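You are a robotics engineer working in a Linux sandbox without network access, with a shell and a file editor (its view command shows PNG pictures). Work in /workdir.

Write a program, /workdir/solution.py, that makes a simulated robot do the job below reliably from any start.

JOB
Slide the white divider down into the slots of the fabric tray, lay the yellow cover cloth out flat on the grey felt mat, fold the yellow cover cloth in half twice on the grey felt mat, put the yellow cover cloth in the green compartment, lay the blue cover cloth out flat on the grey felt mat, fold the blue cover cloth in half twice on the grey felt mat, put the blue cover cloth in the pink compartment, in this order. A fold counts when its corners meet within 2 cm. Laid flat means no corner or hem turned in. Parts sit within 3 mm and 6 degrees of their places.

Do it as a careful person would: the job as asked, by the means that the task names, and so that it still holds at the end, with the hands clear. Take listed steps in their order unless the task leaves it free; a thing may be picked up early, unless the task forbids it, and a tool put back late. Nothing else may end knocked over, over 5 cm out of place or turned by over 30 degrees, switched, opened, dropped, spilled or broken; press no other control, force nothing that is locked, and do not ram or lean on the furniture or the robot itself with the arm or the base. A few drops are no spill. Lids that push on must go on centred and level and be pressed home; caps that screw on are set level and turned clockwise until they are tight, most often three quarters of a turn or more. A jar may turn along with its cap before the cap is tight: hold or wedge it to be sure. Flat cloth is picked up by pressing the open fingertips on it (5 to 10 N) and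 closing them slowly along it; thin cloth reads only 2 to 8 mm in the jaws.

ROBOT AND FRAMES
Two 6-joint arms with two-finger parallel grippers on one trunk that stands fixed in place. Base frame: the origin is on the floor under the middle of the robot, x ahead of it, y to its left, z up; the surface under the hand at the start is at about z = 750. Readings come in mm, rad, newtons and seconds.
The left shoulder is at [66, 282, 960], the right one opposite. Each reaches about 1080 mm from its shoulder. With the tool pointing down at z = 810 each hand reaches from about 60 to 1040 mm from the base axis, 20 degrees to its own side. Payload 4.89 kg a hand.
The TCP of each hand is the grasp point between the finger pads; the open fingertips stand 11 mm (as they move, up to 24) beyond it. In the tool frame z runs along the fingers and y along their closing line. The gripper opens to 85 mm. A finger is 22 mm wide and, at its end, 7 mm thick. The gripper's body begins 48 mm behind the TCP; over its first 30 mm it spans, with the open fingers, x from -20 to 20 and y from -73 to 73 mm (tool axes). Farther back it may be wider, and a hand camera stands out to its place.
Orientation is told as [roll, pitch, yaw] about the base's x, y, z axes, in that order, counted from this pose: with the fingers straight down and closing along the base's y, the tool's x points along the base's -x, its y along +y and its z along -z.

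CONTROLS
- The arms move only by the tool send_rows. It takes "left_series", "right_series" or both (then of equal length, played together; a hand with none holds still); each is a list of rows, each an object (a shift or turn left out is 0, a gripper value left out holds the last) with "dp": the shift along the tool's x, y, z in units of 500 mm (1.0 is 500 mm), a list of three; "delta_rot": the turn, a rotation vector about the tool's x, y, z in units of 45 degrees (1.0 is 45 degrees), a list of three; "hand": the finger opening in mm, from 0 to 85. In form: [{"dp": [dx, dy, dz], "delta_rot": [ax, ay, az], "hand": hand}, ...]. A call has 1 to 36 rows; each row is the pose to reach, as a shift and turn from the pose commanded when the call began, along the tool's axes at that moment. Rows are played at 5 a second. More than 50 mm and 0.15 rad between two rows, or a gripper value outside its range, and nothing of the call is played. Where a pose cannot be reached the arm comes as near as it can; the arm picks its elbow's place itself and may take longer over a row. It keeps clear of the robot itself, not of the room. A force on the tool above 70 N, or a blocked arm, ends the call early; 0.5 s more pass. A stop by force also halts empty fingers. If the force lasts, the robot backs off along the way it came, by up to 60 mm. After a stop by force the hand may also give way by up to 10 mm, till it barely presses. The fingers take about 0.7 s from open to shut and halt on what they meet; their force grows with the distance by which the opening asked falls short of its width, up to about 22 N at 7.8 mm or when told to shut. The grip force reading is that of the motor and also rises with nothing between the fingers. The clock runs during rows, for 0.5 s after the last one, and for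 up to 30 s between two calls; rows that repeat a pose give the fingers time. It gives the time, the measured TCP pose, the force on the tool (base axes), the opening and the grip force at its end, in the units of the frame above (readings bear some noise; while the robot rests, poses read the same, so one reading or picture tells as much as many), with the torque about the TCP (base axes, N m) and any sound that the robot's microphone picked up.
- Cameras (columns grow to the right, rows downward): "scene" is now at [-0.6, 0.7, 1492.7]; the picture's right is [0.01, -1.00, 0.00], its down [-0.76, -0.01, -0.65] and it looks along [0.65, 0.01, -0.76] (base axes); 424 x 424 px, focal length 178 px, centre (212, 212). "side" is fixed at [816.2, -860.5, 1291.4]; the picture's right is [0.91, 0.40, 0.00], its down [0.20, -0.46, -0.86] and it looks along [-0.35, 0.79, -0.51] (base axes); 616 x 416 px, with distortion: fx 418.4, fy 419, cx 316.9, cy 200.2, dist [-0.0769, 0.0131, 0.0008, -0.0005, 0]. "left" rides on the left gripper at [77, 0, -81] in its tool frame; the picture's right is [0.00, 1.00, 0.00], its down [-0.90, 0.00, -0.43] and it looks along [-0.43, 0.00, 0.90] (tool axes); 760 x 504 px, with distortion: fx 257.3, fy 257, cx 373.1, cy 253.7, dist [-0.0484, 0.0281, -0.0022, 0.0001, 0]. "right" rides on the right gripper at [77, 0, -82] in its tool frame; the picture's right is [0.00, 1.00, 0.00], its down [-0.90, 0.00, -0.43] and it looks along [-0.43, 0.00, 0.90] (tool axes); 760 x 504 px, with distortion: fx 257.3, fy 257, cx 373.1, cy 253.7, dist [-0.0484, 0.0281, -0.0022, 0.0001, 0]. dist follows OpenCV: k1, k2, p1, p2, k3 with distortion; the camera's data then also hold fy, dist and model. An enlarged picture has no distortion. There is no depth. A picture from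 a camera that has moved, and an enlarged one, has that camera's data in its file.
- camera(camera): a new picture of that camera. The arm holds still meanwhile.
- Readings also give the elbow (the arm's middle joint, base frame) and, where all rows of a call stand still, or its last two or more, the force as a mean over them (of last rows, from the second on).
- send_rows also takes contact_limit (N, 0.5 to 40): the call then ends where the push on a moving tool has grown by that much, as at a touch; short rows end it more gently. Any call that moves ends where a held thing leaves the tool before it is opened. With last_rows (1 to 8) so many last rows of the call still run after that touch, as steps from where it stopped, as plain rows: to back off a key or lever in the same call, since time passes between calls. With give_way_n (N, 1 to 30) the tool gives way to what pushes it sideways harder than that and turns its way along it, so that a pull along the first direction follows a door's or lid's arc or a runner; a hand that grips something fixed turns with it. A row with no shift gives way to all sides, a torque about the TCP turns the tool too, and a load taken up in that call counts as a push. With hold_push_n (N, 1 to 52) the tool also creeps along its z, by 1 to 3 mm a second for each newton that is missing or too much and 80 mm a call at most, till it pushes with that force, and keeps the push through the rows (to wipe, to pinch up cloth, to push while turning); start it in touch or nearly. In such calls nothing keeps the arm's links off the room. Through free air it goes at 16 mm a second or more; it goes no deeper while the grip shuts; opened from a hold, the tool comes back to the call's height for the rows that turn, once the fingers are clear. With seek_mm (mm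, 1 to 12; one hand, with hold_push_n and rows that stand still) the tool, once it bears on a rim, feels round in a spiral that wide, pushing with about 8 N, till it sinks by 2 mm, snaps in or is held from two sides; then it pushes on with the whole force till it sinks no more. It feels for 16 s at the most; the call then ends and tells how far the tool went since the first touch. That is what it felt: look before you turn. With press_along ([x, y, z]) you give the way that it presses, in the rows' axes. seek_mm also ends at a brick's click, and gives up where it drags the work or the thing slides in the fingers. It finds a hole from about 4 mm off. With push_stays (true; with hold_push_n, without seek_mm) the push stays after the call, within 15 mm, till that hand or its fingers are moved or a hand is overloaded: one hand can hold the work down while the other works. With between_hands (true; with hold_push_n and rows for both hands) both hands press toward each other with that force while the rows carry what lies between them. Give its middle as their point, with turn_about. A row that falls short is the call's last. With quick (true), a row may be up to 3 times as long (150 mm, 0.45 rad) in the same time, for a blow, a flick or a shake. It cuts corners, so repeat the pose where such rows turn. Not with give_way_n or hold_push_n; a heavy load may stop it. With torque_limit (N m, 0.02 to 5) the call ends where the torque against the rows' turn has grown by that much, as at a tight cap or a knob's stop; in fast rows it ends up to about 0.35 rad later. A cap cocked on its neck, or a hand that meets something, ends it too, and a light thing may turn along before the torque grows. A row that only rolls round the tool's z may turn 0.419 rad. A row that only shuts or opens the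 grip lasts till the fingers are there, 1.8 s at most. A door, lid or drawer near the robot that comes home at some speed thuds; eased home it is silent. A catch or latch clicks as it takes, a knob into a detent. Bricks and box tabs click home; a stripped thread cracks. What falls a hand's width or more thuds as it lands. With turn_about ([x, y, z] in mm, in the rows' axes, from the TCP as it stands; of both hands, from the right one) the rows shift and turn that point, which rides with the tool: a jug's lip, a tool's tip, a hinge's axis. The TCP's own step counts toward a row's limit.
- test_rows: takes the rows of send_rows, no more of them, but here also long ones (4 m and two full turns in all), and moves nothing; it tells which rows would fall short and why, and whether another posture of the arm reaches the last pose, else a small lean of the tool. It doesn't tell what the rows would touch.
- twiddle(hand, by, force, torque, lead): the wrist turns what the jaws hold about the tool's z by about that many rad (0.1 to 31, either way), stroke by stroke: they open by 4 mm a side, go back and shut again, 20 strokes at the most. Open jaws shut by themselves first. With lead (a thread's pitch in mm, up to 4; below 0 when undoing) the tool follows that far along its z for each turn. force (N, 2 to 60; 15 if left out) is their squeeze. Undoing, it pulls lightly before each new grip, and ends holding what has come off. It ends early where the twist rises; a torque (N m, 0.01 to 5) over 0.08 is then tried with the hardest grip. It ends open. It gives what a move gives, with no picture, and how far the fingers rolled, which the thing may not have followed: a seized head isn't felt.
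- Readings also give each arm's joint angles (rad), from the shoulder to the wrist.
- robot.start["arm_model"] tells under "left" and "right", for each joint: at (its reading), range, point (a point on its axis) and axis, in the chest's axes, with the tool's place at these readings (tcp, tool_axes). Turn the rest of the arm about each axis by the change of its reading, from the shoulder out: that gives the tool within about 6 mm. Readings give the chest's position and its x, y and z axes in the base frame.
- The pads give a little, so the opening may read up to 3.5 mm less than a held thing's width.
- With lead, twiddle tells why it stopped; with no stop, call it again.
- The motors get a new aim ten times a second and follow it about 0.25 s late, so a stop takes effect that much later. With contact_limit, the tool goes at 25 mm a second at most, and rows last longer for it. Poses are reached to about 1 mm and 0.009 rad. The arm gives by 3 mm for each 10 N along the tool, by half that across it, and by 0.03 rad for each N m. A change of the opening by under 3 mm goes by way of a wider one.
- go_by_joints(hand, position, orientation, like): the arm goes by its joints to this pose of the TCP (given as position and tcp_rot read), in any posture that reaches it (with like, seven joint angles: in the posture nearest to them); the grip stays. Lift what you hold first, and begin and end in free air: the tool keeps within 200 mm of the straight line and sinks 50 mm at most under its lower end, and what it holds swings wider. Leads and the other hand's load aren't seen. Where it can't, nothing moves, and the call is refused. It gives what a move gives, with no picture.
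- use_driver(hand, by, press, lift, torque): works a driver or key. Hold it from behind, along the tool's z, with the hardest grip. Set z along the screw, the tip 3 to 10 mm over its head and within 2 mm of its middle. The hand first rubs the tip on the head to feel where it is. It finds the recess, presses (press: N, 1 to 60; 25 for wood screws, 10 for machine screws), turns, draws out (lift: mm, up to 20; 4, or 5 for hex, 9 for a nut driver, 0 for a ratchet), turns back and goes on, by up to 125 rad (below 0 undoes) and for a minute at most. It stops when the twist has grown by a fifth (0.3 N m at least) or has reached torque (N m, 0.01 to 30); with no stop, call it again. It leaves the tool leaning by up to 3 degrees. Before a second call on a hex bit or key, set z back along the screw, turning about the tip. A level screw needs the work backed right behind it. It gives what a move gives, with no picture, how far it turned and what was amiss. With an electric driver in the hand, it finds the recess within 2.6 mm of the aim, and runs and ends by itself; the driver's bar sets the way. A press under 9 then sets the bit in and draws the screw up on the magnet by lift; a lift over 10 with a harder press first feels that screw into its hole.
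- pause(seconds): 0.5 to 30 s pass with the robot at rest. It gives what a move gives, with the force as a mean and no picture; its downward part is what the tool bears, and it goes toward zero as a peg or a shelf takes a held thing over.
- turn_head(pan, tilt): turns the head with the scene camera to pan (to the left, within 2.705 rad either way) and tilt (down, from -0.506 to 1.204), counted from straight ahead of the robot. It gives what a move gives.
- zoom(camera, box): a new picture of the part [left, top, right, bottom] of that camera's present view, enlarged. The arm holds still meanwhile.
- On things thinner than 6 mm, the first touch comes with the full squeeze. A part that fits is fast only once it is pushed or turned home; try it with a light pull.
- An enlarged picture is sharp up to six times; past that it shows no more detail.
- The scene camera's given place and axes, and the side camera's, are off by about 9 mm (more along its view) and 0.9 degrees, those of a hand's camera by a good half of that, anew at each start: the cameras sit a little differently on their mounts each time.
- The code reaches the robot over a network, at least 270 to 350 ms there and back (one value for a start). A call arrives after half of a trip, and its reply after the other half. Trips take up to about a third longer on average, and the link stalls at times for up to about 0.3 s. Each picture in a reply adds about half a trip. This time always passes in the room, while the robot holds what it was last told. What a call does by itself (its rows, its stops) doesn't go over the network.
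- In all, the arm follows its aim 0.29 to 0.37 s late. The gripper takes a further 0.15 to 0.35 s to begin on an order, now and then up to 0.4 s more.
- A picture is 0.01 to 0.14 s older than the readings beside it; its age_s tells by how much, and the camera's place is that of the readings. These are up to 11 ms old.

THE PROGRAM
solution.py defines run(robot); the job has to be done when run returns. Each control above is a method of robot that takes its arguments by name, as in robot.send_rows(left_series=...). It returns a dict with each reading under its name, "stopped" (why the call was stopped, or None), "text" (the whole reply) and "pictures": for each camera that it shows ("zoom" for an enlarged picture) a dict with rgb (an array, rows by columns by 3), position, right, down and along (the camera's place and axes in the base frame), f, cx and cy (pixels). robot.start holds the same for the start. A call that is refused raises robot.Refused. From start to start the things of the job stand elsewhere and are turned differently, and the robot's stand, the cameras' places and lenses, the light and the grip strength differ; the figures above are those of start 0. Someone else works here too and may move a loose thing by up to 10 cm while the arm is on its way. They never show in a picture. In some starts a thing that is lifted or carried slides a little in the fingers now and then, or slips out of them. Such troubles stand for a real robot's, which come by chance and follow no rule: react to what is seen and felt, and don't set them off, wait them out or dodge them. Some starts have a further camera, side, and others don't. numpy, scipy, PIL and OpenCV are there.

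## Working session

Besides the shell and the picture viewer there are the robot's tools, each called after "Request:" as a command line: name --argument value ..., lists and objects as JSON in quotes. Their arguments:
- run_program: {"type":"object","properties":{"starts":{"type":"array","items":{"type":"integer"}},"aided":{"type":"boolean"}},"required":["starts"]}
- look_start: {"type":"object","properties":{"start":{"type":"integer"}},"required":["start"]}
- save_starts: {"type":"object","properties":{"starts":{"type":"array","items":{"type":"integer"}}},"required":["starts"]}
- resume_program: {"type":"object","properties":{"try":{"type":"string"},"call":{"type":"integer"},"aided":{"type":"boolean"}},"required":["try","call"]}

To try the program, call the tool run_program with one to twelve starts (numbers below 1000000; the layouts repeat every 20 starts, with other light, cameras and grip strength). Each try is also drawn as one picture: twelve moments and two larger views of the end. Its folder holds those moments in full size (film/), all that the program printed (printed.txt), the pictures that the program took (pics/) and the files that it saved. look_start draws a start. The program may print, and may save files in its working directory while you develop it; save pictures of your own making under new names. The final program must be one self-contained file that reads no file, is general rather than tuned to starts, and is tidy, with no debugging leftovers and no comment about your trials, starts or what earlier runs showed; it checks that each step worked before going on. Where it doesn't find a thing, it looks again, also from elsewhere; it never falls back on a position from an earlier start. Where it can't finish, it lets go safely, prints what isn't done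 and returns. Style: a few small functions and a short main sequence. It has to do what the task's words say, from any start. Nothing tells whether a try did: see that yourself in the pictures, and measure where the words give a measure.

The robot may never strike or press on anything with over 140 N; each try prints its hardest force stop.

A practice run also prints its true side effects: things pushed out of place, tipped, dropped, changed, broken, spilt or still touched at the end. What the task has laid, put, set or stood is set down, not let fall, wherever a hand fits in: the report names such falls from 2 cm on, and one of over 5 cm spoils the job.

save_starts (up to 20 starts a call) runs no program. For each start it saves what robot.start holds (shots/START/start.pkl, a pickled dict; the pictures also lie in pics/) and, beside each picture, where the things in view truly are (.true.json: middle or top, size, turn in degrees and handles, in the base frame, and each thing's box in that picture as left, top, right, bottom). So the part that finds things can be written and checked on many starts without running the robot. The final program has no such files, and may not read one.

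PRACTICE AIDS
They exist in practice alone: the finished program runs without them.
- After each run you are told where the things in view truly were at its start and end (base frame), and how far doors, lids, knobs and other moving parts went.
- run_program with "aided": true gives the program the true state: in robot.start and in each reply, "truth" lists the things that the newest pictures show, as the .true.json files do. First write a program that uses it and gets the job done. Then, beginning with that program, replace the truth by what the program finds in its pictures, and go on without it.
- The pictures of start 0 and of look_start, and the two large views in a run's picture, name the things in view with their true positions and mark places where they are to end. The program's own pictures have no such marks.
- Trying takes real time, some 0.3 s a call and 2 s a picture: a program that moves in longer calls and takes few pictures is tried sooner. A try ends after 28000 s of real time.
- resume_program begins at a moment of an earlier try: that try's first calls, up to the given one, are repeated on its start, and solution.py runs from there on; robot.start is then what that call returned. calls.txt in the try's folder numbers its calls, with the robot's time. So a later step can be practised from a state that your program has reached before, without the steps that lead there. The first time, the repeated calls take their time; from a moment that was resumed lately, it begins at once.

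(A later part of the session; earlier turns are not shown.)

View /workdir/dev/m.png

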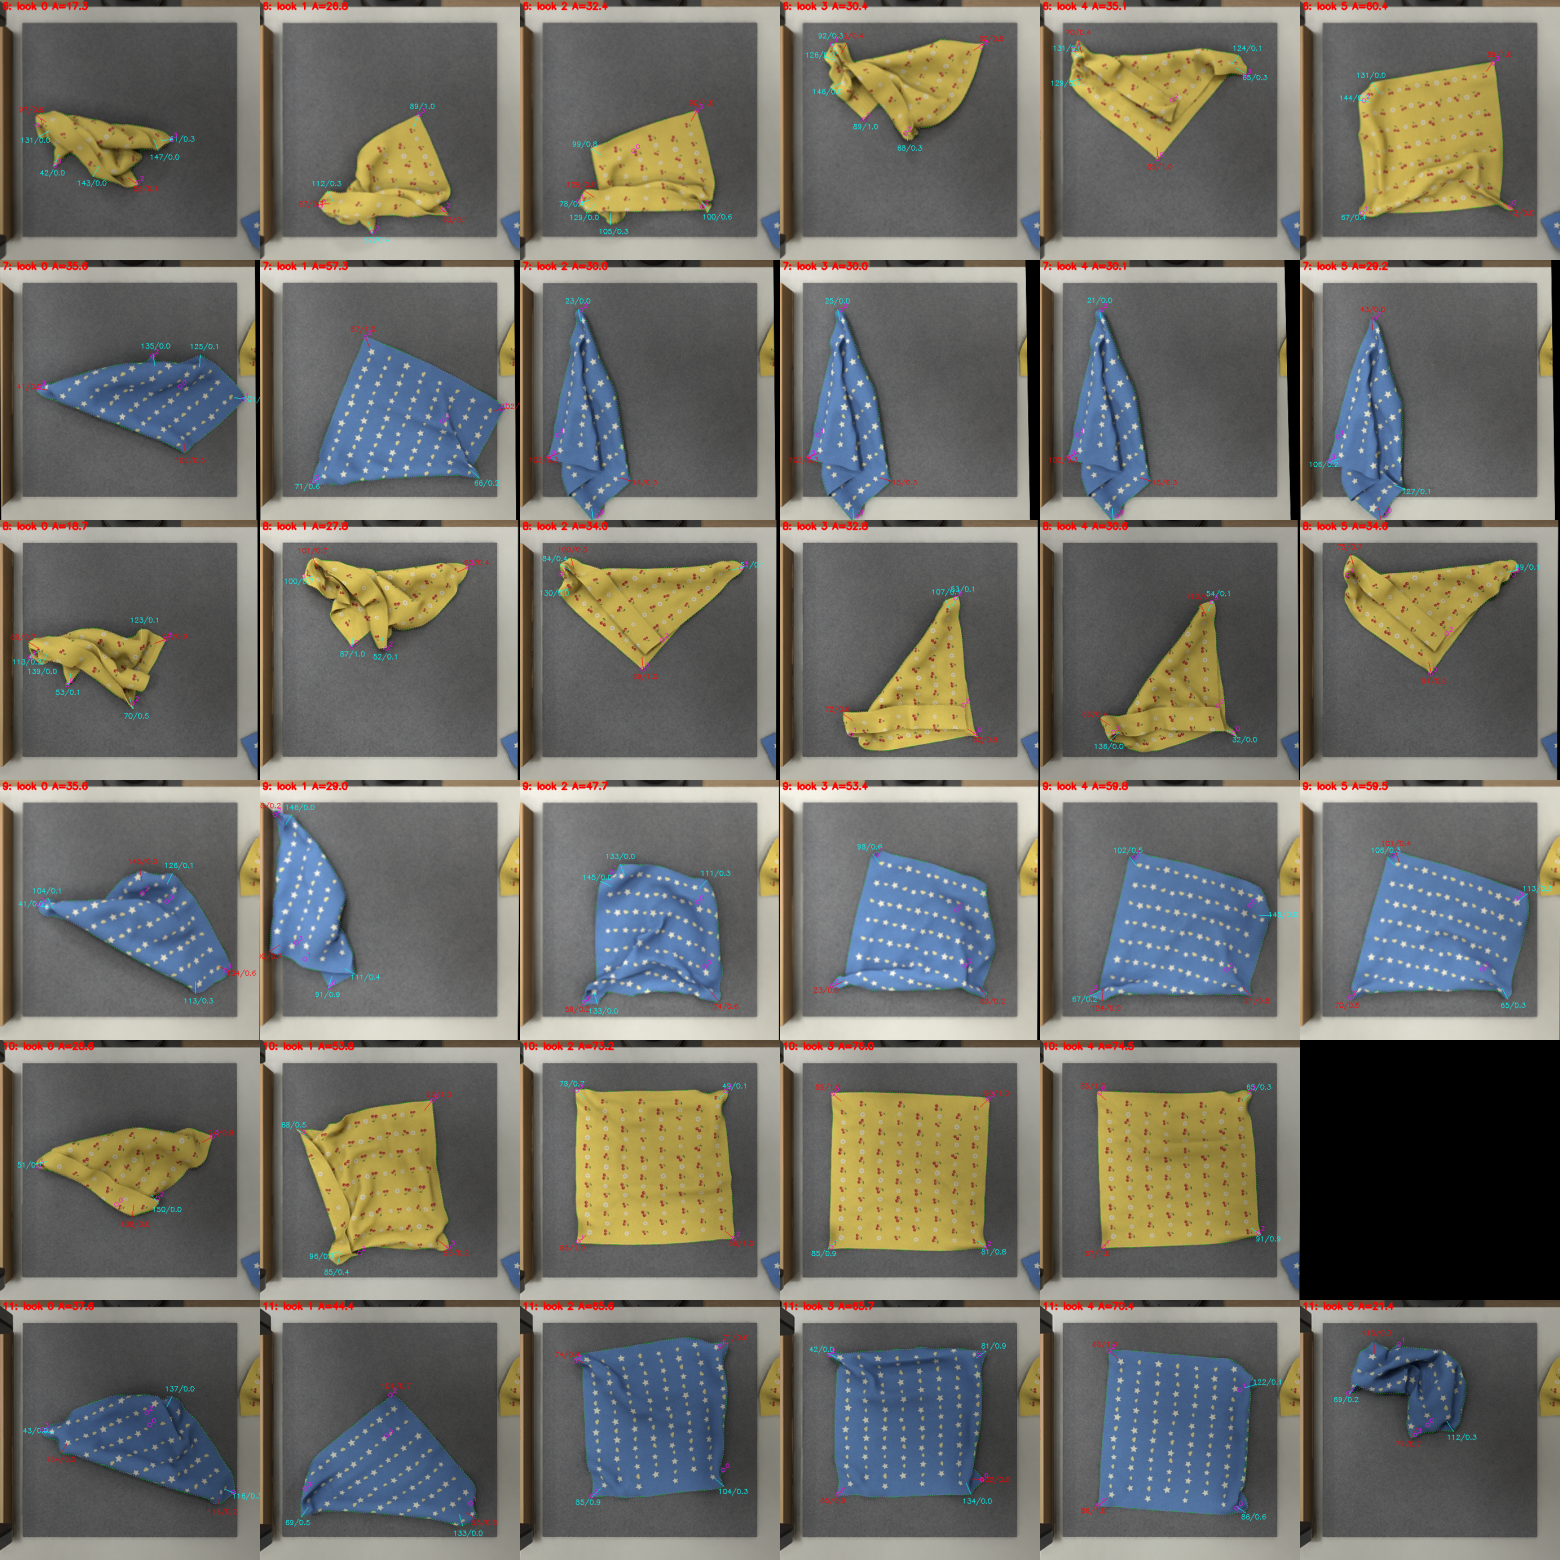

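```bash
cd /workdir && ls && ls src dev && cat src/10_base.py
```

```text
__pycache__
dev
pics
runs
shots
solution.py
src
start0
dev:
all_left.png
all_right.png
build.sh
corners.py
exp.py
exp2.py
grips.py
hooks.py
lib0.py
m.png
m1.png
m2.py
mont.py
reach.py
sheet.py
strips.py
t_cal.py
t_col.py

src:
10_base.py
20_vision.py
40_cloth.py
"""Fit the divider, then flatten, fold and stow the two cover cloths (mm, degrees)."""
import itertools
import re
from collections import namedtuple

import cv2
import numpy as np
from scipy.ndimage import gaussian_filter1d, minimum_filter1d
from scipy.optimize import least_squares
from scipy.spatial.transform import Rotation

HANDS = ("left", "right")
OUTWARD = {"left": 1.0, "right": -1.0}
FINGERS_DOWN = np.diag([-1.0, 1.0, -1.0])
CAMERA_IN_TOOL = np.array([77.0, 0.0, -82.0])
CAMERA_PITCH = 25.5
UP = np.array([0.0, 0.0, 1.0])

Pose = namedtuple("Pose", "pos rot grip", defaults=(None, None))
Colour = namedtuple("Colour", "hue spread palest deepest")


class Failed(Exception):
    """A step of the job could not be completed."""


# ---------------------------------------------------------------- geometry

def xyz(xy, z):
    return np.array([xy[0], xy[1], z], float)


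def unit(v):
    return np.asarray(v, float) / np.linalg.norm(v)


def heading(degrees):
    return np.array([np.cos(np.radians(degrees)), np.sin(np.radians(degrees))])


def bearing(v):
    return np.degrees(np.arctan2(v[1], v[0]))


def across(v):
    return np.array([-v[1], v[0]])


def wrap(angle, period=360.0, around=0.0):
    return (angle - around + period / 2) % period - period / 2 + around


def aim(yaw=0.0, pitch=0.0, roll=0.0):
    """Tool orientation; the fingers close along the bearing yaw + 90."""
    return Rotation.from_euler("xyz", [roll, pitch, yaw], degrees=True).as_matrix() @ FINGERS_DOWN


def tip_reach(opening):
    """How far the fingertips stand beyond the TCP."""
    return float(np.interp(opening, [0, 10, 25, 40, 60, 85], [24.2, 24.4, 23.8, 22.4, 18.7, 10.7]))


# ---------------------------------------------------------------- arms

class Arms:
    """Moves the hands to poses in the base frame and keeps the newest readings."""

    def __init__(self, robot):
        self.robot = robot
        self.readings = robot.start
        self.commanded = {hand: self.pose(hand) for hand in HANDS}

    def pose(self, hand):
        turn = Rotation.from_euler("xyz", self.readings[hand + "_tcp_rot"]).as_matrix()
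        return Pose(np.array(self.readings[hand + "_position"], float), turn @ FINGERS_DOWN)

    def opening(self, hand):
        return self.readings[hand + "_grip_width"]

    def force(self, hand):
        return np.array(self.readings.get(hand + "_mean force", self.readings[hand + "_contact_force"]))

    def wait(self, seconds):
        self.readings = self.robot.pause(seconds=seconds)

    def row(self, hand, pose):
        pos, rot, _ = self.commanded[hand]
        row = {"dp": (rot.T @ (pose.pos - pos) / 500).tolist(),
               "delta_rot": (Rotation.from_matrix(rot.T @ pose.rot).as_rotvec() / (np.pi / 4)).tolist()}
        return row if pose.grip is None else {**row, "hand": float(pose.grip)}

    def play(self, paths, **options):
        """Plays one pose a row for each hand; tells why it stopped early, if it did."""
        length = max(len(path) for path in paths.values())
        paths = {hand: path + path[-1:] * (length - len(path)) for hand, path in paths.items()}
        done = 0
        while done < length:
            parts = {hand: path[done:done + 36] for hand, path in paths.items()}
            series = {hand + "_series": [self.row(hand, pose) for pose in part] for hand, part in parts.items()}
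            self.readings = self.robot.send_rows(**series, **options)
            stop = self.readings["stopped"] or ("out of reach" if "out of reach" in self.readings["text"] else None)
            for hand, part in parts.items():
                reached = self.pose(hand)
                astray = stop or "hold_push_n" in options or np.linalg.norm(reached.pos - part[-1].pos) > 4
                self.commanded[hand] = reached if astray else part[-1]
            if stop and "left the tool" in stop:
                done += int(re.search(r"row (\d+)", stop).group(1))
                paths = self.rejoined({hand: path[min(done, length - 1):] for hand, path in paths.items()})
                return self.play(paths, **options) if done < length else None
            if stop:
                return stop
            done += 36
        return None

    def rejoined(self, paths):
        """The paths, led into from where the hands are now."""
        lead = self.plan({hand: path[0] for hand, path in paths.items()})
        return {hand: lead[hand] + path[1:] for hand, path in paths.items()}

    def can_reach(self, *stages):
        series = {hand + "_series": [self.row(hand, stage[hand]) for stage in stages] for hand in stages[0]}
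        return "fall short" not in self.robot.test_rows(**series)["text"]

    def plan(self, *stages, speed=200.0):
        """Eased straight moves; a stage gives each moving hand its next pose."""
        now = {hand: self.commanded[hand] for stage in stages for hand in stage}
        paths = {hand: [] for hand in now}
        for stage in stages:
            goals = {hand: stage.get(hand, Pose(pose.pos)) for hand, pose in now.items()}
            shifts = {h: 0 * UP if g.pos is None else g.pos - now[h].pos for h, g in goals.items()}
            turns = {h: 0 * UP if g.rot is None else turn_between(now[h].rot, g.rot) for h, g in goals.items()}
            rows = max(max(np.linalg.norm(shifts[h]) / (speed / 5), np.linalg.norm(turns[h]) / 0.14) for h in now)
            for hand, (pos, rot, _) in now.items():
                paths[hand] += [Pose(pos + t * shifts[hand],
                                     Rotation.from_rotvec(t * turns[hand]).as_matrix() @ rot, goals[hand].grip)
                                for t in eased(rows)]
            now = {hand: path[-1] for hand, path in paths.items()}
        return paths

    def move(self, *stages, speed=200.0, rest=0, **options):
        paths = self.plan(*stages, speed=speed)
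        return self.play({hand: path + path[-1:] * rest for hand, path in paths.items()}, **options)

    def move_exactly(self, hand, pose):
        """Moves there and takes out what the readings show to be left over."""
        self.move({hand: pose})
        for _ in range(4):
            reached = self.pose(hand)
            if (np.linalg.norm(reached.pos - pose.pos) < 0.8
                    and np.linalg.norm(turn_between(reached.rot, pose.rot)) < 0.007):
                break
            self.commanded[hand] = reached
            self.move({hand: pose})


def turn_between(start, end):
    return Rotation.from_matrix(end @ start.T).as_rotvec()


def eased(rows):
    """Shares of a move after each row, starting and ending slowly; none exceeds 1 / rows."""
    ramp = int(min(3, rows / 2))
    count = max(1, int(np.ceil(rows)) + ramp)
    steps = np.minimum(np.minimum(np.arange(1, count + 1), np.arange(count, 0, -1)), ramp + 1)
    return np.cumsum(steps) / steps.sum()


# ---------------------------------------------------------------- cameras

class View:
    """A picture with its camera; mount holds the camera's shift and turn from its reported place."""

    def __init__(self, picture, mount=np.zeros(6), gains=np.ones(3)):
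        self.rgb, self.gains = np.asarray(picture["rgb"]), np.float32(gains)
        axes = np.array([picture["right"], picture["down"], picture["along"]], float)
        self.pos = np.asarray(picture["position"], float) + axes.T @ mount[:3]
        self.axes = Rotation.from_rotvec(mount[3:]).as_matrix() @ axes
        self.focal = np.array([picture["f"], picture.get("fy", picture["f"])])
        self.centre = np.array([picture["cx"], picture["cy"]]) - 0.5
        self.dist = np.asarray(picture.get("dist", np.zeros(5)), float)

    def pixels(self, points):
        local = (np.asarray(points, float) - self.pos) @ self.axes.T
        depth = np.maximum(local[..., 2], 1e-3)
        x, y = np.clip(local[..., 0] / depth, -3, 3), np.clip(local[..., 1] / depth, -3, 3)
        k1, k2, p1, p2, k3 = self.dist
        r2 = x * x + y * y
        radial = 1 + r2 * (k1 + r2 * (k2 + r2 * k3))
        bent = np.stack([x * radial + 2 * p1 * x * y + p2 * (r2 + 2 * x * x),
                         y * radial + 2 * p2 * x * y + p1 * (r2 + 2 * y * y)], -1)
        return bent * self.focal + self.centre

    def rays(self, pixels):
        bent = (np.asarray(pixels, float).reshape(-1, 1, 2) - self.centre) / self.focal
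        straight = cv2.undistortPoints(bent, np.eye(3), self.dist).reshape(-1, 2)
        return np.c_[straight, np.ones(len(straight))] @ self.axes

    def on_plane(self, pixels, z):
        rays = self.rays(pixels)
        return self.pos[:2] + rays[:, :2] * ((z - self.pos[2]) / rays[:, 2:])

    def colours(self, points):
        """The colours seen at a grid of points; black where they lie outside the picture."""
        at = self.pixels(points).astype(np.float32)
        return cv2.remap(self.rgb.astype(np.float32), at[..., 0], at[..., 1], cv2.INTER_LINEAR) * self.gains


def camera_over(xy, z, yaw=0.0, tilt=0.0, grip=None):
    """The tool pose whose camera, at height z, looks down toward xy, tilted by that much."""
    rot = aim(yaw, CAMERA_PITCH + tilt)
    return Pose(xyz(xy, z) - rot @ CAMERA_IN_TOOL, rot, grip)
```

```bash
cd /workdir && cat src/20_vision.py && cat src/40_cloth.py
```

```text
class Plan:
    """A picture resampled onto the level plane z, in hue (degrees), saturation and brightness."""

    def __init__(self, view, box, step=1.0):
        self.box, self.step = box, step
        rows, columns = (np.arange(-side / 2, side / 2 + step / 2, step) for side in box.size)
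        self.first = np.array([rows[0], columns[0]])
        grid = box.point(np.stack(np.meshgrid(rows, columns, indexing="ij"), -1))
        self.rgb = view.colours(np.dstack([grid, np.full(grid.shape[:2], box.z)]))
        self.hue, self.sat, self.val = cv2.split(cv2.cvtColor(self.rgb / 255, cv2.COLOR_RGB2HSV))

    def places(self, cells):
        """Base x, y of cells given as (column, row)."""
        return self.box.point(self.first + self.step * np.asarray(cells, float)[..., ::-1])

    def mask(self, colour):
        return ((np.abs(wrap(self.hue - colour.hue)) < colour.spread) & (self.val > 0.06)
                & (self.sat > colour.palest) & (self.sat < colour.deepest))

    def outlines(self, mask, closing=0.0, opening=0.0):
        """The outlines of a mask's patches in the base frame, anticlockwise, the largest first."""
        mask = mask.astype(np.uint8)
        for operation, size in ((cv2.MORPH_CLOSE, closing), (cv2.MORPH_OPEN, opening)):
            cells = int(size / self.step) | 1
            mask = cv2.morphologyEx(mask, operation, cv2.getStructuringElement(cv2.MORPH_ELLIPSE, (cells, cells)))
        contours, _ = cv2.findContours(mask, cv2.RETR_EXTERNAL, cv2.CHAIN_APPROX_NONE)
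        found = [self.places(contour[:, 0]) for contour in contours if len(contour) > 20]
        return sorted((o if area(o) > 0 else o[::-1] for o in found), key=area, reverse=True)


class Box(namedtuple("Box", "centre size yaw z")):
    """A level rectangle; its first side lies along the bearing yaw."""

    @classmethod
    def around(cls, points, z):
        centre, size, yaw = cv2.minAreaRect(np.asarray(points, np.float32))
        if size[0] < size[1]:
            size, yaw = size[::-1], yaw + 90
        return cls(np.array(centre), np.array(size), wrap(yaw, 180), z)

    @property
    def axes(self):
        return np.array([heading(self.yaw), heading(self.yaw + 90)])

    @property
    def corners(self):
        return self.point(np.array([[1, 1], [-1, 1], [-1, -1], [1, -1]]) * self.size / 2)

    def point(self, local):
        return self.centre + np.asarray(local, float) @ self.axes

    def local(self, points):
        return (np.asarray(points, float) - self.centre) @ self.axes.T

    def outside(self, points):
        """How far points lie outside the nearest side (negative inside)."""
        return np.max(np.abs(self.local(points)) - np.asarray(self.size) / 2, axis=-1)

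    def sized(self, *size):
        return self._replace(size=np.array(size, float))


TABLE = Box(np.array([650.0, 0.0]), np.array([800.0, 1400.0]), 0.0, 750.0)
MAT_SIZE = np.array([380.0, 380.0])


def area(outline):
    x, y = np.transpose(outline)
    return (x @ np.roll(y, -1) - y @ np.roll(x, -1)) / 2


def best_box(plan, masks, size, closing=0.0, tolerance=0.15):
    """The patch that is most like a rectangle of that size, or None."""
    best, least = None, tolerance
    for mask in masks:
        for outline in plan.outlines(mask, closing, opening=6)[:6]:
            box = Box.around(outline, plan.box.z)
            misfit = max(np.abs(box.size / size - 1).max(), 0.5 * abs(area(outline) / np.prod(size) - 1))
            if misfit < least:
                best, least = box, misfit
    return best


def steps_along(view, starts, outward, z, reach, shade):
    """Where shade(colours) rises most steeply on lines through starts; also by how much."""
    offsets = np.arange(-reach, reach + 0.1, 0.25)
    lines = starts[:, None] + offsets[:, None] * outward
    colours = view.colours(np.dstack([lines, np.full(lines.shape[:2], z)]))
    slope = gaussian_filter1d(shade(colours), 4.0, axis=1, order=1, mode="nearest")
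    peak = np.maximum(slope - 0.6 * slope.max(1, keepdims=True), 0)
    peak *= np.abs(offsets - offsets[slope.argmax(1)][:, None]) < 3
    seen = (colours.sum(2).min(1) > 0) & (peak.sum(1) > 0)
    found = starts + (peak @ offsets / np.maximum(peak.sum(1), 1e-9))[:, None] * outward
    return found[seen], slope.max(1)[seen]


# ---------------------------------------------------------------- the mat and the cameras' mounts

def find_mat(view):
    plan = Plan(view, TABLE, step=4.0)
    smooth = cv2.GaussianBlur(plan.val, (0, 0), 1.0)
    masks = ((smooth < level) & (smooth > 0.4 * level) & (plan.sat < 0.3) for level in np.arange(0.2, 0.8, 0.04))
    mat = best_box(plan, masks, MAT_SIZE)
    return mat and mat._replace(yaw=wrap(mat.yaw, 90))


def first_change(rgb):
    smooth = gaussian_filter1d(rgb, 4.0, axis=1)
    change = np.abs(smooth / (smooth[:, :16].mean(1, keepdims=True) + 1) - 1).max(2)
    return np.maximum.accumulate(np.clip(change, 0.12, 0.4), axis=1)


def brightening(rgb):
    return rgb.min(2) / (rgb.min(2)[:, :8].mean(1, keepdims=True) + 1)


def mat_edge_pixels(view, mat, reach, shade):
    pixels = []
    for side in range(4):
        outward = heading(mat.yaw + 90 * side)
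        starts = mat.centre + outward * mat.size[side % 2] / 2 + np.outer(np.linspace(-170, 170, 35), across(outward))
        points, rise = steps_along(view, starts, outward, mat.z, reach, shade)
        pixels += list(view.pixels(np.c_[points, np.full(len(points), mat.z)])[rise > 0.012])
    return np.reshape(pixels, (-1, 2))


def fit_mount(pictures, mat):
    """The camera's mount and the mat's place that make the mat's edges agree in all pictures."""
    def unpack(p):
        return p[:6], Box(p[6:8], MAT_SIZE, p[8], p[9])

    def misfit(p, edges):
        mount, box = unpack(p)
        gaps = [box.outside(View(picture, mount).on_plane(pixels, box.z))
                for picture, pixels in zip(pictures, edges) if len(pixels)]
        priors = np.r_[mount[:3] / 30, mount[3:] / 0.06, (box.z - TABLE.z) / 30]
        return np.concatenate(gaps + [np.repeat(priors, 12) / 3])

    p = np.r_[np.zeros(6), mat.centre, mat.yaw, mat.z]
    for reach, shade, scale in ((45, first_change, 8.0), (16, first_change, 3.0),
                                (10, brightening, 1.0), (4, brightening, 0.4)):
        mount, mat = unpack(p)
        edges = [mat_edge_pixels(View(picture, mount), mat, reach, shade) for picture in pictures]
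        p = least_squares(misfit, p, args=(edges,), loss="cauchy", f_scale=scale, x_scale="jac").x
    agreeing = np.sum(np.abs(misfit(p, edges)[:sum(map(len, edges))]) < 0.8) / len(pictures)
    return *unpack(p), agreeing


def parked(hand):
    return Pose(np.array([580.0, OUTWARD[hand] * 340, 1020.0]), aim())


def hand_for(xy):
    return "left" if xy[1] > 0 else "right"


def other(hand):
    return HANDS[hand == "left"]


class Eyes:
    """The hand cameras, with their mounts and colour casts measured on the grey mat."""

    def __init__(self, arms):
        self.arms, self.robot = arms, arms.robot
        self.mounts, self.gains = {}, {}
        self.mat = find_mat(View(self.robot.start["pictures"]["scene"]))
        for hand in HANDS:
            self.calibrate(hand)

    def calibrate(self, hand):
        side, pictures = OUTWARD[hand], []
        for yaw, tilt, z in ((-80 * side, -20, 1040), (0, -25, 1020), (0, -10, 1100),
                             (80 * side, 15, 1040), (90 * side, -16, 1160)):
            xy = self.mat.centre + heading(yaw) * (np.tan(np.radians(tilt)) * (z - TABLE.z) + 30)
            self.arms.move({hand: camera_over(xy, z, yaw, tilt, grip=0), other(hand): parked(other(hand))}, rest=2)
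            pictures.append(self.robot.camera(camera=hand)["pictures"][hand])
        self.mounts[hand], self.mat, agreeing = fit_mount(pictures, self.mat)
        felt = Plan(View(pictures[-1], self.mounts[hand]), self.mat.sized(300, 300), step=4.0).rgb
        grey = np.median(felt.reshape(-1, 3), axis=0)
        self.gains[hand] = grey.mean() / grey

    def look(self, hand, xy, half=230.0):
        """An enlarged picture from straight above xy that shows that far to each side."""
        height = float(np.clip(1.95 * half, 220, 450))
        pose = camera_over(xy, TABLE.z + height, 90 * OUTWARD[hand], -16, grip=85)
        self.arms.move({hand: pose, other(hand): parked(other(hand))}, rest=2)
        self.reply = self.robot.zoom(camera=hand, box=[150, 15, 596, 305])
        return View(self.reply["pictures"]["zoom"], self.mounts[hand], self.gains[hand])


# ---------------------------------------------------------------- seeing a cloth

CLOTH_SIDE = 280.0
Corner = namedtuple("Corner", "tip inward angle bend index")


def cloth_outline(view, colour, region):
    """The outline of the largest patch of that colour, a point each millimetre, or None."""
    plan = Plan(view, region)
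    found = plan.outlines(plan.mask(colour), closing=9, opening=3)
    if not found or area(found[0]) < 3000:
        return None
    ring = gaussian_filter1d(found[0], 1.0, axis=0, mode="wrap")
    ring = np.vstack([ring, ring[:1]])
    run = np.r_[0, np.cumsum(np.linalg.norm(np.diff(ring, axis=0), axis=1))]
    return np.transpose([np.interp(np.arange(0, run[-1]), run, ring[:, k]) for k in (0, 1)])


def side_from(outline, index, way):
    """Direction of the outline as it leaves a point, and how far it strays from a line."""
    points = outline[(index + way * np.arange(5, 36)) % len(outline)]
    middle = points.mean(0)
    direction = np.linalg.svd(points - middle)[2][0]
    direction *= np.sign(direction @ (points[-1] - points[0]))
    return middle, direction, np.std((points - middle) @ across(direction))


def corners_of(outline):
    """The outline's outward corners."""
    ahead, behind = np.roll(outline, -14, 0) - outline, np.roll(outline, 14, 0) - outline
    angles = np.degrees(np.arctan2(ahead[:, 0] * behind[:, 1] - ahead[:, 1] * behind[:, 0],
                                   np.sum(ahead * behind, 1))) % 360
    corners = []
    for index in np.flatnonzero((angles < 145) & (angles == minimum_filter1d(angles, 25, mode="wrap"))):
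        (_, first, bend_a), (_, second, bend_b) = (side_from(outline, index, way) for way in (1, -1))
        angle = (bearing(second) - bearing(first)) % 360
        if angle < 150:
            inward = heading(bearing(first) + angle / 2)
            corners.append(Corner(outline[index] - inward, inward, angle, max(bend_a, bend_b), index))
    return corners


def fit_box(outline, z):
    """The rectangle along which most of the outline runs."""
    def misfit(p):
        return Box(p[:2], p[2:4], p[4], z).outside(outline[::3])
    box = Box.around(outline, z)
    p = least_squares(misfit, np.r_[box.centre, box.size, box.yaw], loss="cauchy", f_scale=2.0).x
    return Box(p[:2], p[2:4], p[4], z)


def shortfalls(outline, box):
    """How far the outline stays from each corner of the rectangle."""
    return np.linalg.norm(box.corners[:, None] - outline, axis=2).min(1)


def trueness(corner):
    """Near 1 for what looks like one of the cloth's own corners lying free."""
    return np.exp(-((corner.angle - 88) / 25) ** 2 - (corner.bend / 2.0) ** 2)


# ---------------------------------------------------------------- handling a cloth

PINCH_OPENING = 40.0
PINCH_DEPTH = 30.0
CLOSING = [30, 20]
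RELEASE = 25.0
SKEW = 0.0
SHUT_REACH = tip_reach(0)


def level_of(xy, mat):
    return mat.z + 1.5 if mat.outside(xy) < 0 else TABLE.z


def pinch_pose(corner, mat, near_yaw=0.0):
    """Open fingers just over the cloth, closing along the corner's middle line."""
    closing = heading(bearing(corner.inward) + SKEW)
    footprint = np.outer([-1, -1, 1, 1], closing) * (PINCH_OPENING / 2 + 6) + np.outer([-11, 11, -11, 11], across(closing))
    places = [corner.tip + depth * corner.inward for depth in np.arange(PINCH_DEPTH, 70, 3)]
    xy = next((xy for xy in places if abs(np.sign(mat.outside(xy + footprint) - 1).sum()) == 4), places[0])
    yaw = wrap(bearing(closing) - 90, 180, near_yaw)
    return Pose(xyz(xy, level_of(xy, mat) + tip_reach(PINCH_OPENING) + 2), aim(yaw), PINCH_OPENING)


def raised(poses, by):
    return {hand: pose._replace(pos=pose.pos + by * UP) for hand, pose in poses.items()}


def pinch(arms, poses):
    """Presses the fingertips on the cloth, shuts them and lifts a little; tells if all hold."""
    if arms.move(raised(poses, 80)) or arms.move(poses, speed=120):
        return False
    openings = [PINCH_OPENING] * 3 + CLOSING + [0, 0]
    arms.play({hand: [poses[hand]._replace(grip=opening) for opening in openings] for hand in poses}, hold_push_n=7)
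    say(arms, "pinched")
    arms.move({hand: Pose(pose.pos + 50 * UP, pose.rot, 0) for hand, pose in poses.items()}, speed=100, rest=1)
    say(arms, "lifted")
    return all(holds(arms, hand) for hand in poses)


def holds(arms, hand):
    return 0.5 < arms.opening(hand) < 14


def let_go(arms, hands, opening=30.0):
    arms.move({hand: Pose(None, None, opening) for hand in hands}, rest=3)
    arms.move({hand: Pose(arms.commanded[hand].pos + 80 * UP) for hand in hands}, speed=120)


def turned(rot, degrees):
    return Rotation.from_euler("z", degrees, degrees=True).as_matrix() @ rot


def drag_out(arms, ends, way, run, rise):
    """Lowers hanging cloth on a slope so that it trails behind the hands, and lets go."""
    back = np.r_[-run * np.asarray(way), rise]
    arms.move({hand: pose._replace(pos=pose.pos + back) for hand, pose in ends.items()}, rest=5)
    arms.move(ends, speed=110, rest=1)
    say(arms, "dragged")
    let_go(arms, ends)


def draw_onto_mat(arms, mat, corner):
    """Takes one corner and draws the cloth out across the mat."""
    hand = hand_for(corner.tip)
    way = heading(-90 * OUTWARD[hand])
    turn = wrap(bearing(way) - bearing(-corner.inward))
    start = pinch_pose(corner, mat, -turn / 2)
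    if not pinch(arms, {hand: start}):
        return let_go(arms, [hand])
    arms.move({hand: Pose(start.pos + 385 * UP)})
    end = Pose(xyz(mat.centre + 140 * way, mat.z + SHUT_REACH + RELEASE), turned(start.rot, turn))
    drag_out(arms, {hand: end}, way, 380, 385 - RELEASE)


def stretch(arms):
    """Parts the hands until the cloth between them is nearly taut; gives their distance."""
    gap = np.linalg.norm(arms.commanded["left"].pos - arms.commanded["right"].pos)
    start = dict(arms.commanded)
    steps = np.arange(2.5, max(330 - gap, 10) / 2, 2.5)
    arms.play({hand: [start[hand]._replace(pos=start[hand].pos + [0, OUTWARD[hand] * step, 0]) for step in steps]
               for hand in HANDS}, contact_limit=1.5)
    return arms.commanded["left"].pos[1] - arms.commanded["right"].pos[1]


def plan_spread(arms, mat, pairs):
    """The first pair of corners that the hands can take together: poses, turn to lie abreast."""
    for pair in pairs:
        pair = sorted(pair, key=lambda corner: -corner.tip[1])
        for left, right in (pair, pair[::-1]):
            turn = wrap(90 - bearing(left.tip - right.tip))
            starts = {"left": pinch_pose(left, mat, -turn / 2), "right": pinch_pose(right, mat, -turn / 2)}
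            if abs(turn) < 110 and arms.can_reach(raised(starts, 200), starts):
                return starts, turn, pair


def spread(arms, mat, starts, turn, middle):
    """Takes the cloth at two corners, pulls it taut and lays it out on the mat."""
    line = (starts["left"].pos - starts["right"].pos)[:2]
    way = np.array([np.sign(across(line) @ (middle - starts["left"].pos[:2])), 0.0])
    if not pinch(arms, starts):
        return let_go(arms, HANDS)
    gap = np.linalg.norm(starts["left"].pos - starts["right"].pos)
    rots = {hand: turned(start.rot, turn) for hand, start in starts.items()}

    def abreast(x, gap, z):
        return {hand: Pose(np.array([x, mat.centre[1] + OUTWARD[hand] * gap / 2, z]), rots[hand], 0) for hand in HANDS}

    head = mat.centre[0] + way[0] * (CLOTH_SIDE / 2 - 15)
    arms.move(raised({hand: arms.commanded[hand] for hand in HANDS}, 200),
              abreast(head - 300 * way[0], gap - 10, mat.z + SHUT_REACH + 296), rest=4)
    gap = min(stretch(arms), 330)
    say(arms, f"stretched {gap:.0f}")
    drag_out(arms, abreast(head, gap - 10, mat.z + SHUT_REACH + RELEASE), way, 300, 296 - RELEASE)


def ranked_pairs(outline, corners):
    def merit(pair):
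        a, b = pair
        span = np.linalg.norm(a.tip - b.tip)
        along = min((a.index - b.index) % len(outline), (b.index - a.index) % len(outline))
        return (trueness(a) + trueness(b) + min(span / CLOTH_SIDE, 1) + np.exp(-((along - CLOTH_SIDE) / 30) ** 2)
                - 3 * (span > 1.08 * CLOTH_SIDE) - 5 * (span < 130))
    return sorted(itertools.combinations(corners, 2), key=merit, reverse=True)
```

```bash
cd /workdir && cat dev/hooks.py dev/exp.py dev/build.sh dev/sheet.py dev/reach.py dev/grips.py
```

```text
# ======================= development only =======================
import os, time, pickle, json
_T0 = time.time()
_LOG = open("log.txt", "w", buffering=1)


def log(*a):
    print(*a, file=_LOG)


def start_no():
    return int(os.getcwd().rsplit("start", 1)[1].split("_")[0])


def say(arms, tag):
    L = arms.readings
    out = f"[{tag}] t={L['time']:.1f} real={time.time()-_T0:.0f} stop={L['stopped']}"
    for s in HANDS:
        out += f"\n    {s[0]} {L[s+'_position']} {np.round(np.degrees(L[s+'_tcp_rot']),1).tolist()} F{L.get(s+'_mean force', L[s+'_contact_force'])} w{L[s+'_grip_width']} g{L[s+'_grasp_force']}"
    log(out)


def truth(reply, name):
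    for t in reply.get("truth") or []:
        if t["name"].startswith(name):
            return t


def true_corners(reply, name, tag=""):
    t = truth(reply, name)
    if t:
        c = np.array(t["own_corners"])
        log("   TRUTH", tag, name, c.astype(int).tolist(), t["lies_open"], "top", t["top_z"],
            "sides", np.round(np.linalg.norm(c - np.roll(c, -1, 0), axis=1)).astype(int).tolist())
        return c


class Logged:
    """Robot wrapper that logs every stop and refusal."""
    def __init__(self, robot):
        self._r = robot; self.start = robot.start; self.Refused = robot.Refused; self.n = 0; self.now = 0
    def __getattr__(self, name):
        f = getattr(self._r, name)
        def call(**kw):
            self.n += 1
            r = f(**kw)
            self.now = r.get("time", self.now)
            if name != "test_rows":
                extra = [l for l in r["text"].split("\n") if not l.startswith(("time", "left_", "right_", "chest", "head", "left joints", "right joints"))]
                if r.get("stopped") or (extra and name not in ("camera", "zoom")):
                    log(f"   !! call {self.n} {name} :: {' | '.join(extra)[:130]}")
            return r
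        return call


def guarded(fn):
    def run(robot):
        import traceback
        try:
            fn(Logged(robot))
        except Exception:
            log(traceback.format_exc())
    return run


_N = [0]
def draw(view, region, outline, corners, chosen, tag, tc=None):
    plan = Plan(view, region)
    im = np.ascontiguousarray(np.clip(plan.rgb, 0, 255).astype(np.uint8)[..., ::-1])
    def px(p):
        q = (region.local(p) - plan.first) / plan.step
        return int(round(q[1])), int(round(q[0]))
    if outline is not None:
        for p in outline[::4]:
            cv2.circle(im, px(p), 0, (0, 255, 0), -1)
    for c in corners:
        col = (0, 0, 255) if any(c is d for d in chosen) else (255, 255, 0)
        cv2.line(im, px(c.tip), px(c.tip + 21 * c.inward), col, 1)
        cv2.putText(im, f"{c.angle:.0f}/{trueness(c):.1f}", px(c.tip - 14 * c.inward + [3, -20]), 0, 0.4, col, 1)
    if tc is not None:
        for i, p in enumerate(tc):
            cv2.circle(im, px(p[:2]), 4, (255, 0, 255), 1)
            cv2.putText(im, str(i), px(p[:2] + [-4, 4]), 0, 0.35, (255, 0, 255), 1)
    _N[0] += 1
    cv2.putText(im, f"{start_no()}: {tag}", (4, 16), 0, 0.55, (0, 0, 255), 2)
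    cv2.imwrite(f"v{_N[0]:02d}.png", im)
    with open(f"v{_N[0]:02d}.pkl", "wb") as f:
        pickle.dump(dict(view=view.__dict__, region=tuple(region), tc=tc, tag=tag), f)


_K = [0]
def closeups(a, name, tag, hand="right"):
    """Four corner crops from one overhead picture (nominal mount)."""
    a.move({hand: camera_over((625, -15), 1130, 90 * OUTWARD[hand], -16, grip=85), other(hand): parked(other(hand))}, rest=2)
    r = a.robot.zoom(camera=hand, box=[215, 30, 531, 300])
    tc = true_corners(r, name, tag)
    v = View(r["pictures"]["zoom"]); row = []
    for i, p in enumerate(tc):
        c = p[:2] + unit(tc[:, :2].mean(0) - p[:2]) * 25
        pl = Plan(v, Box(c, np.array([120., 120]), 0, 755), step=0.6)
        im = np.ascontiguousarray(np.clip(pl.rgb, 0, 255).astype(np.uint8)[:200, :200, ::-1])
        cv2.putText(im, f"{start_no()} {tag} c{i} z{p[2]:.0f}", (3, 14), 0, 0.5, (0, 0, 255), 1); row.append(im)
    _K[0] += 1
    cv2.imwrite(f"c{_K[0]:02d}.png", np.hstack(row))
    return tc

COLOURS = {"yellow": Colour(48, 14, 0.36, 1.01), "blue": Colour(217, 25, 0.26, 1.01)}

@guarded
def run(robot):
    global PINCH_OPENING, PINCH_DEPTH, CLOSING, RELEASE, SKEW
    k = start_no()
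    PINCH_DEPTH, PINCH_OPENING, SKEW = [(3, 30, 0), (10, 40, 0), (15, 44, 0), (22, 40, 90), (32, 40, 90), (15, 60, 90)][k // 2 % 6]
    CLOSING = list(np.arange(PINCH_OPENING - 10, 19, -10.))
    a = Arms(robot)
    eyes = Eyes(a)
    mat = eyes.mat
    name = ["yellow", "blue"][k % 2]
    xy = {"yellow": (556, 307), "blue": (750, 308)}[name]
    region = Box(np.array(xy, float), np.array([400., 400]), 0, 750)
    for attempt in range(3):
        view = eyes.look("left", xy, 200)
        o = cloth_outline(view, COLOURS[name], region); cs = corners_of(o)
        c = max((c for c in cs if mat.outside(c.tip) > 25), key=trueness)
        draw_onto_mat(a, mat, c)
        if mat.outside(a.commanded["left"].pos[:2]) < 0: break
    for i in range(6):
        region = mat.sized(460, 460)
        view = eyes.look("right", mat.centre)
        o = cloth_outline(view, COLOURS[name], region); cs = corners_of(o)
        starts, turn, pair = plan_spread(a, mat, ranked_pairs(o, cs))
        tc = true_corners(eyes.reply, name, f"look {i}")
        draw(view, region, o, cs, pair, f"look {i} A={area(o)/1000:.1f}", tc)
        log("PAIR", [(int(c.angle), int(np.linalg.norm(tc[:, :2] - c.tip, axis=1).min())) for c in pair], truth(eyes.reply, name)["lies_open"])
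        if area(o) > 68000:
            box = fit_box(o, mat.z)
            log("BOX", box.size.round(), shortfalls(o, box).round(), np.linalg.norm(box.corners[:, None] - tc[:, :2], axis=2).min(1).round())
        if i < 5:
            spread(a, mat, starts, turn, o.mean(0))
#!/bin/bash
cd /workdir; cat src/[1-8]*.py dev/hooks.py ${1:-dev/exp.py} > solution.py; python3 -m py_compile solution.py
import sys, glob, cv2, numpy as np, re
# sheet.py RUN SIZE [starts] [first last]
run, size = sys.argv[1], int(sys.argv[2])
dirs = sorted(glob.glob(f"runs/{run}_start*"), key=lambda d: int(re.search(r"start(\d+)", d).group(1)))
if len(sys.argv) > 3 and sys.argv[3] != "all":
    dirs = [f"runs/{run}_start{k}" for k in sys.argv[3].split(",")]
lo, hi = (int(sys.argv[4]), int(sys.argv[5])) if len(sys.argv) > 5 else (0, 99)
wrapc = int(sys.argv[6]) if len(sys.argv) > 6 else 0
rows = [[cv2.resize(cv2.imread(f), (size, size), interpolation=cv2.INTER_AREA) for f in sorted(glob.glob(d + "/v*.png"))[lo:hi]] for d in dirs]
if wrapc:
    flat = sum(rows, []); rows = [flat[i:i + wrapc] for i in range(0, len(flat), wrapc)]
n = max(map(len, rows))
cv2.imwrite("dev/m.png", np.vstack([np.hstack(r + [np.zeros((size, size, 3), np.uint8)] * (n - len(r))) for r in rows]))
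exec(open('/workdir/src/10_base.py').read())
def slack(hand, pose):
    """mm of reach left (approx)"""
    s = OUTWARD[hand]
    base = np.array([60., 420*s, 960])
    w2 = pose.pos - 242*pose.rot[:,2] - base
    r = np.hypot(*w2[:2]); 
    phi = np.arctan2(w2[1], w2[0]) + s*np.arcsin(134/r)
    fwd = np.array([np.cos(phi), np.sin(phi), 0]); n = np.cross(UP, fwd)
    a5 = unit(np.cross(n, pose.rot[:,2])); 
    if a5 @ fwd < 0: a5 = -a5
    w1 = w2 - 100*a5
    return 817 - np.hypot(w1@fwd, w1[2])
if __name__=="__main__":
    c=np.array([625.,-15])
    print(slack("right", Pose(np.array([776.3,151.6,855.7]),aim(-20))))
    for hand in HANDS:
        s=OUTWARD[hand]
        for yaw,tilt,z in ((-80*s,-20,1040),(-80*s,15,1060),(0,-25,1020),(70*s,0,1050),(0,0,1120),(-80*s,-20,1020),(80*s,15,1040),(0,-10,1100),(0,5,1020),(-60*s,-5,1000),(80*s,-20,1020)):
            xy = c + heading(yaw) * (np.tan(np.radians(tilt)) * (z - 750) + 30)
            print(hand,yaw,tilt,z,round(slack(hand,camera_over(xy,z,yaw,tilt))))
        print('look',round(slack(hand,camera_over(c,1198,0,-16))))
import sys, re, glob
run=sys.argv[1]
for d in sorted(glob.glob(f"runs/{run}_start*"), key=lambda d: int(re.search(r"start(\d+)", d).group(1))):
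    L=open(d+"/log.txt").read().split("\n"); out=[]; cur=""
    for i,l in enumerate(L):
        m=re.match(r"\[(\w+) ?(\d*)",l)
        if m and m.group(1) in("pinched","lifted","stretched","dragged"):
            w=[re.search(r" w([\d.]+) g([\d.]+)",L[i+k]).groups() for k in (1,2)]
            cur+=" "+m.group(1)[0].upper()+m.group(2)+"("+",".join(f"{a}"+("" if float(b)>12 else "~") for a,b in w)+")"
        elif l.startswith("PAIR"): out.append(cur); cur=l[5:].replace(" ","")
        elif l.startswith("BOX"): cur+=" "+l.replace(". "," ").replace(".]","]")
        elif "out of reach" in l: cur+=" OOR"
        elif "!! call" in l and "left the tool" not in l and "changed by" not in l: cur+=" "+l[l.find("::"):][:70]
        elif "Error" in l: cur+=l
    out.append(cur); print(d); [print("   ",o) for o in out]
```

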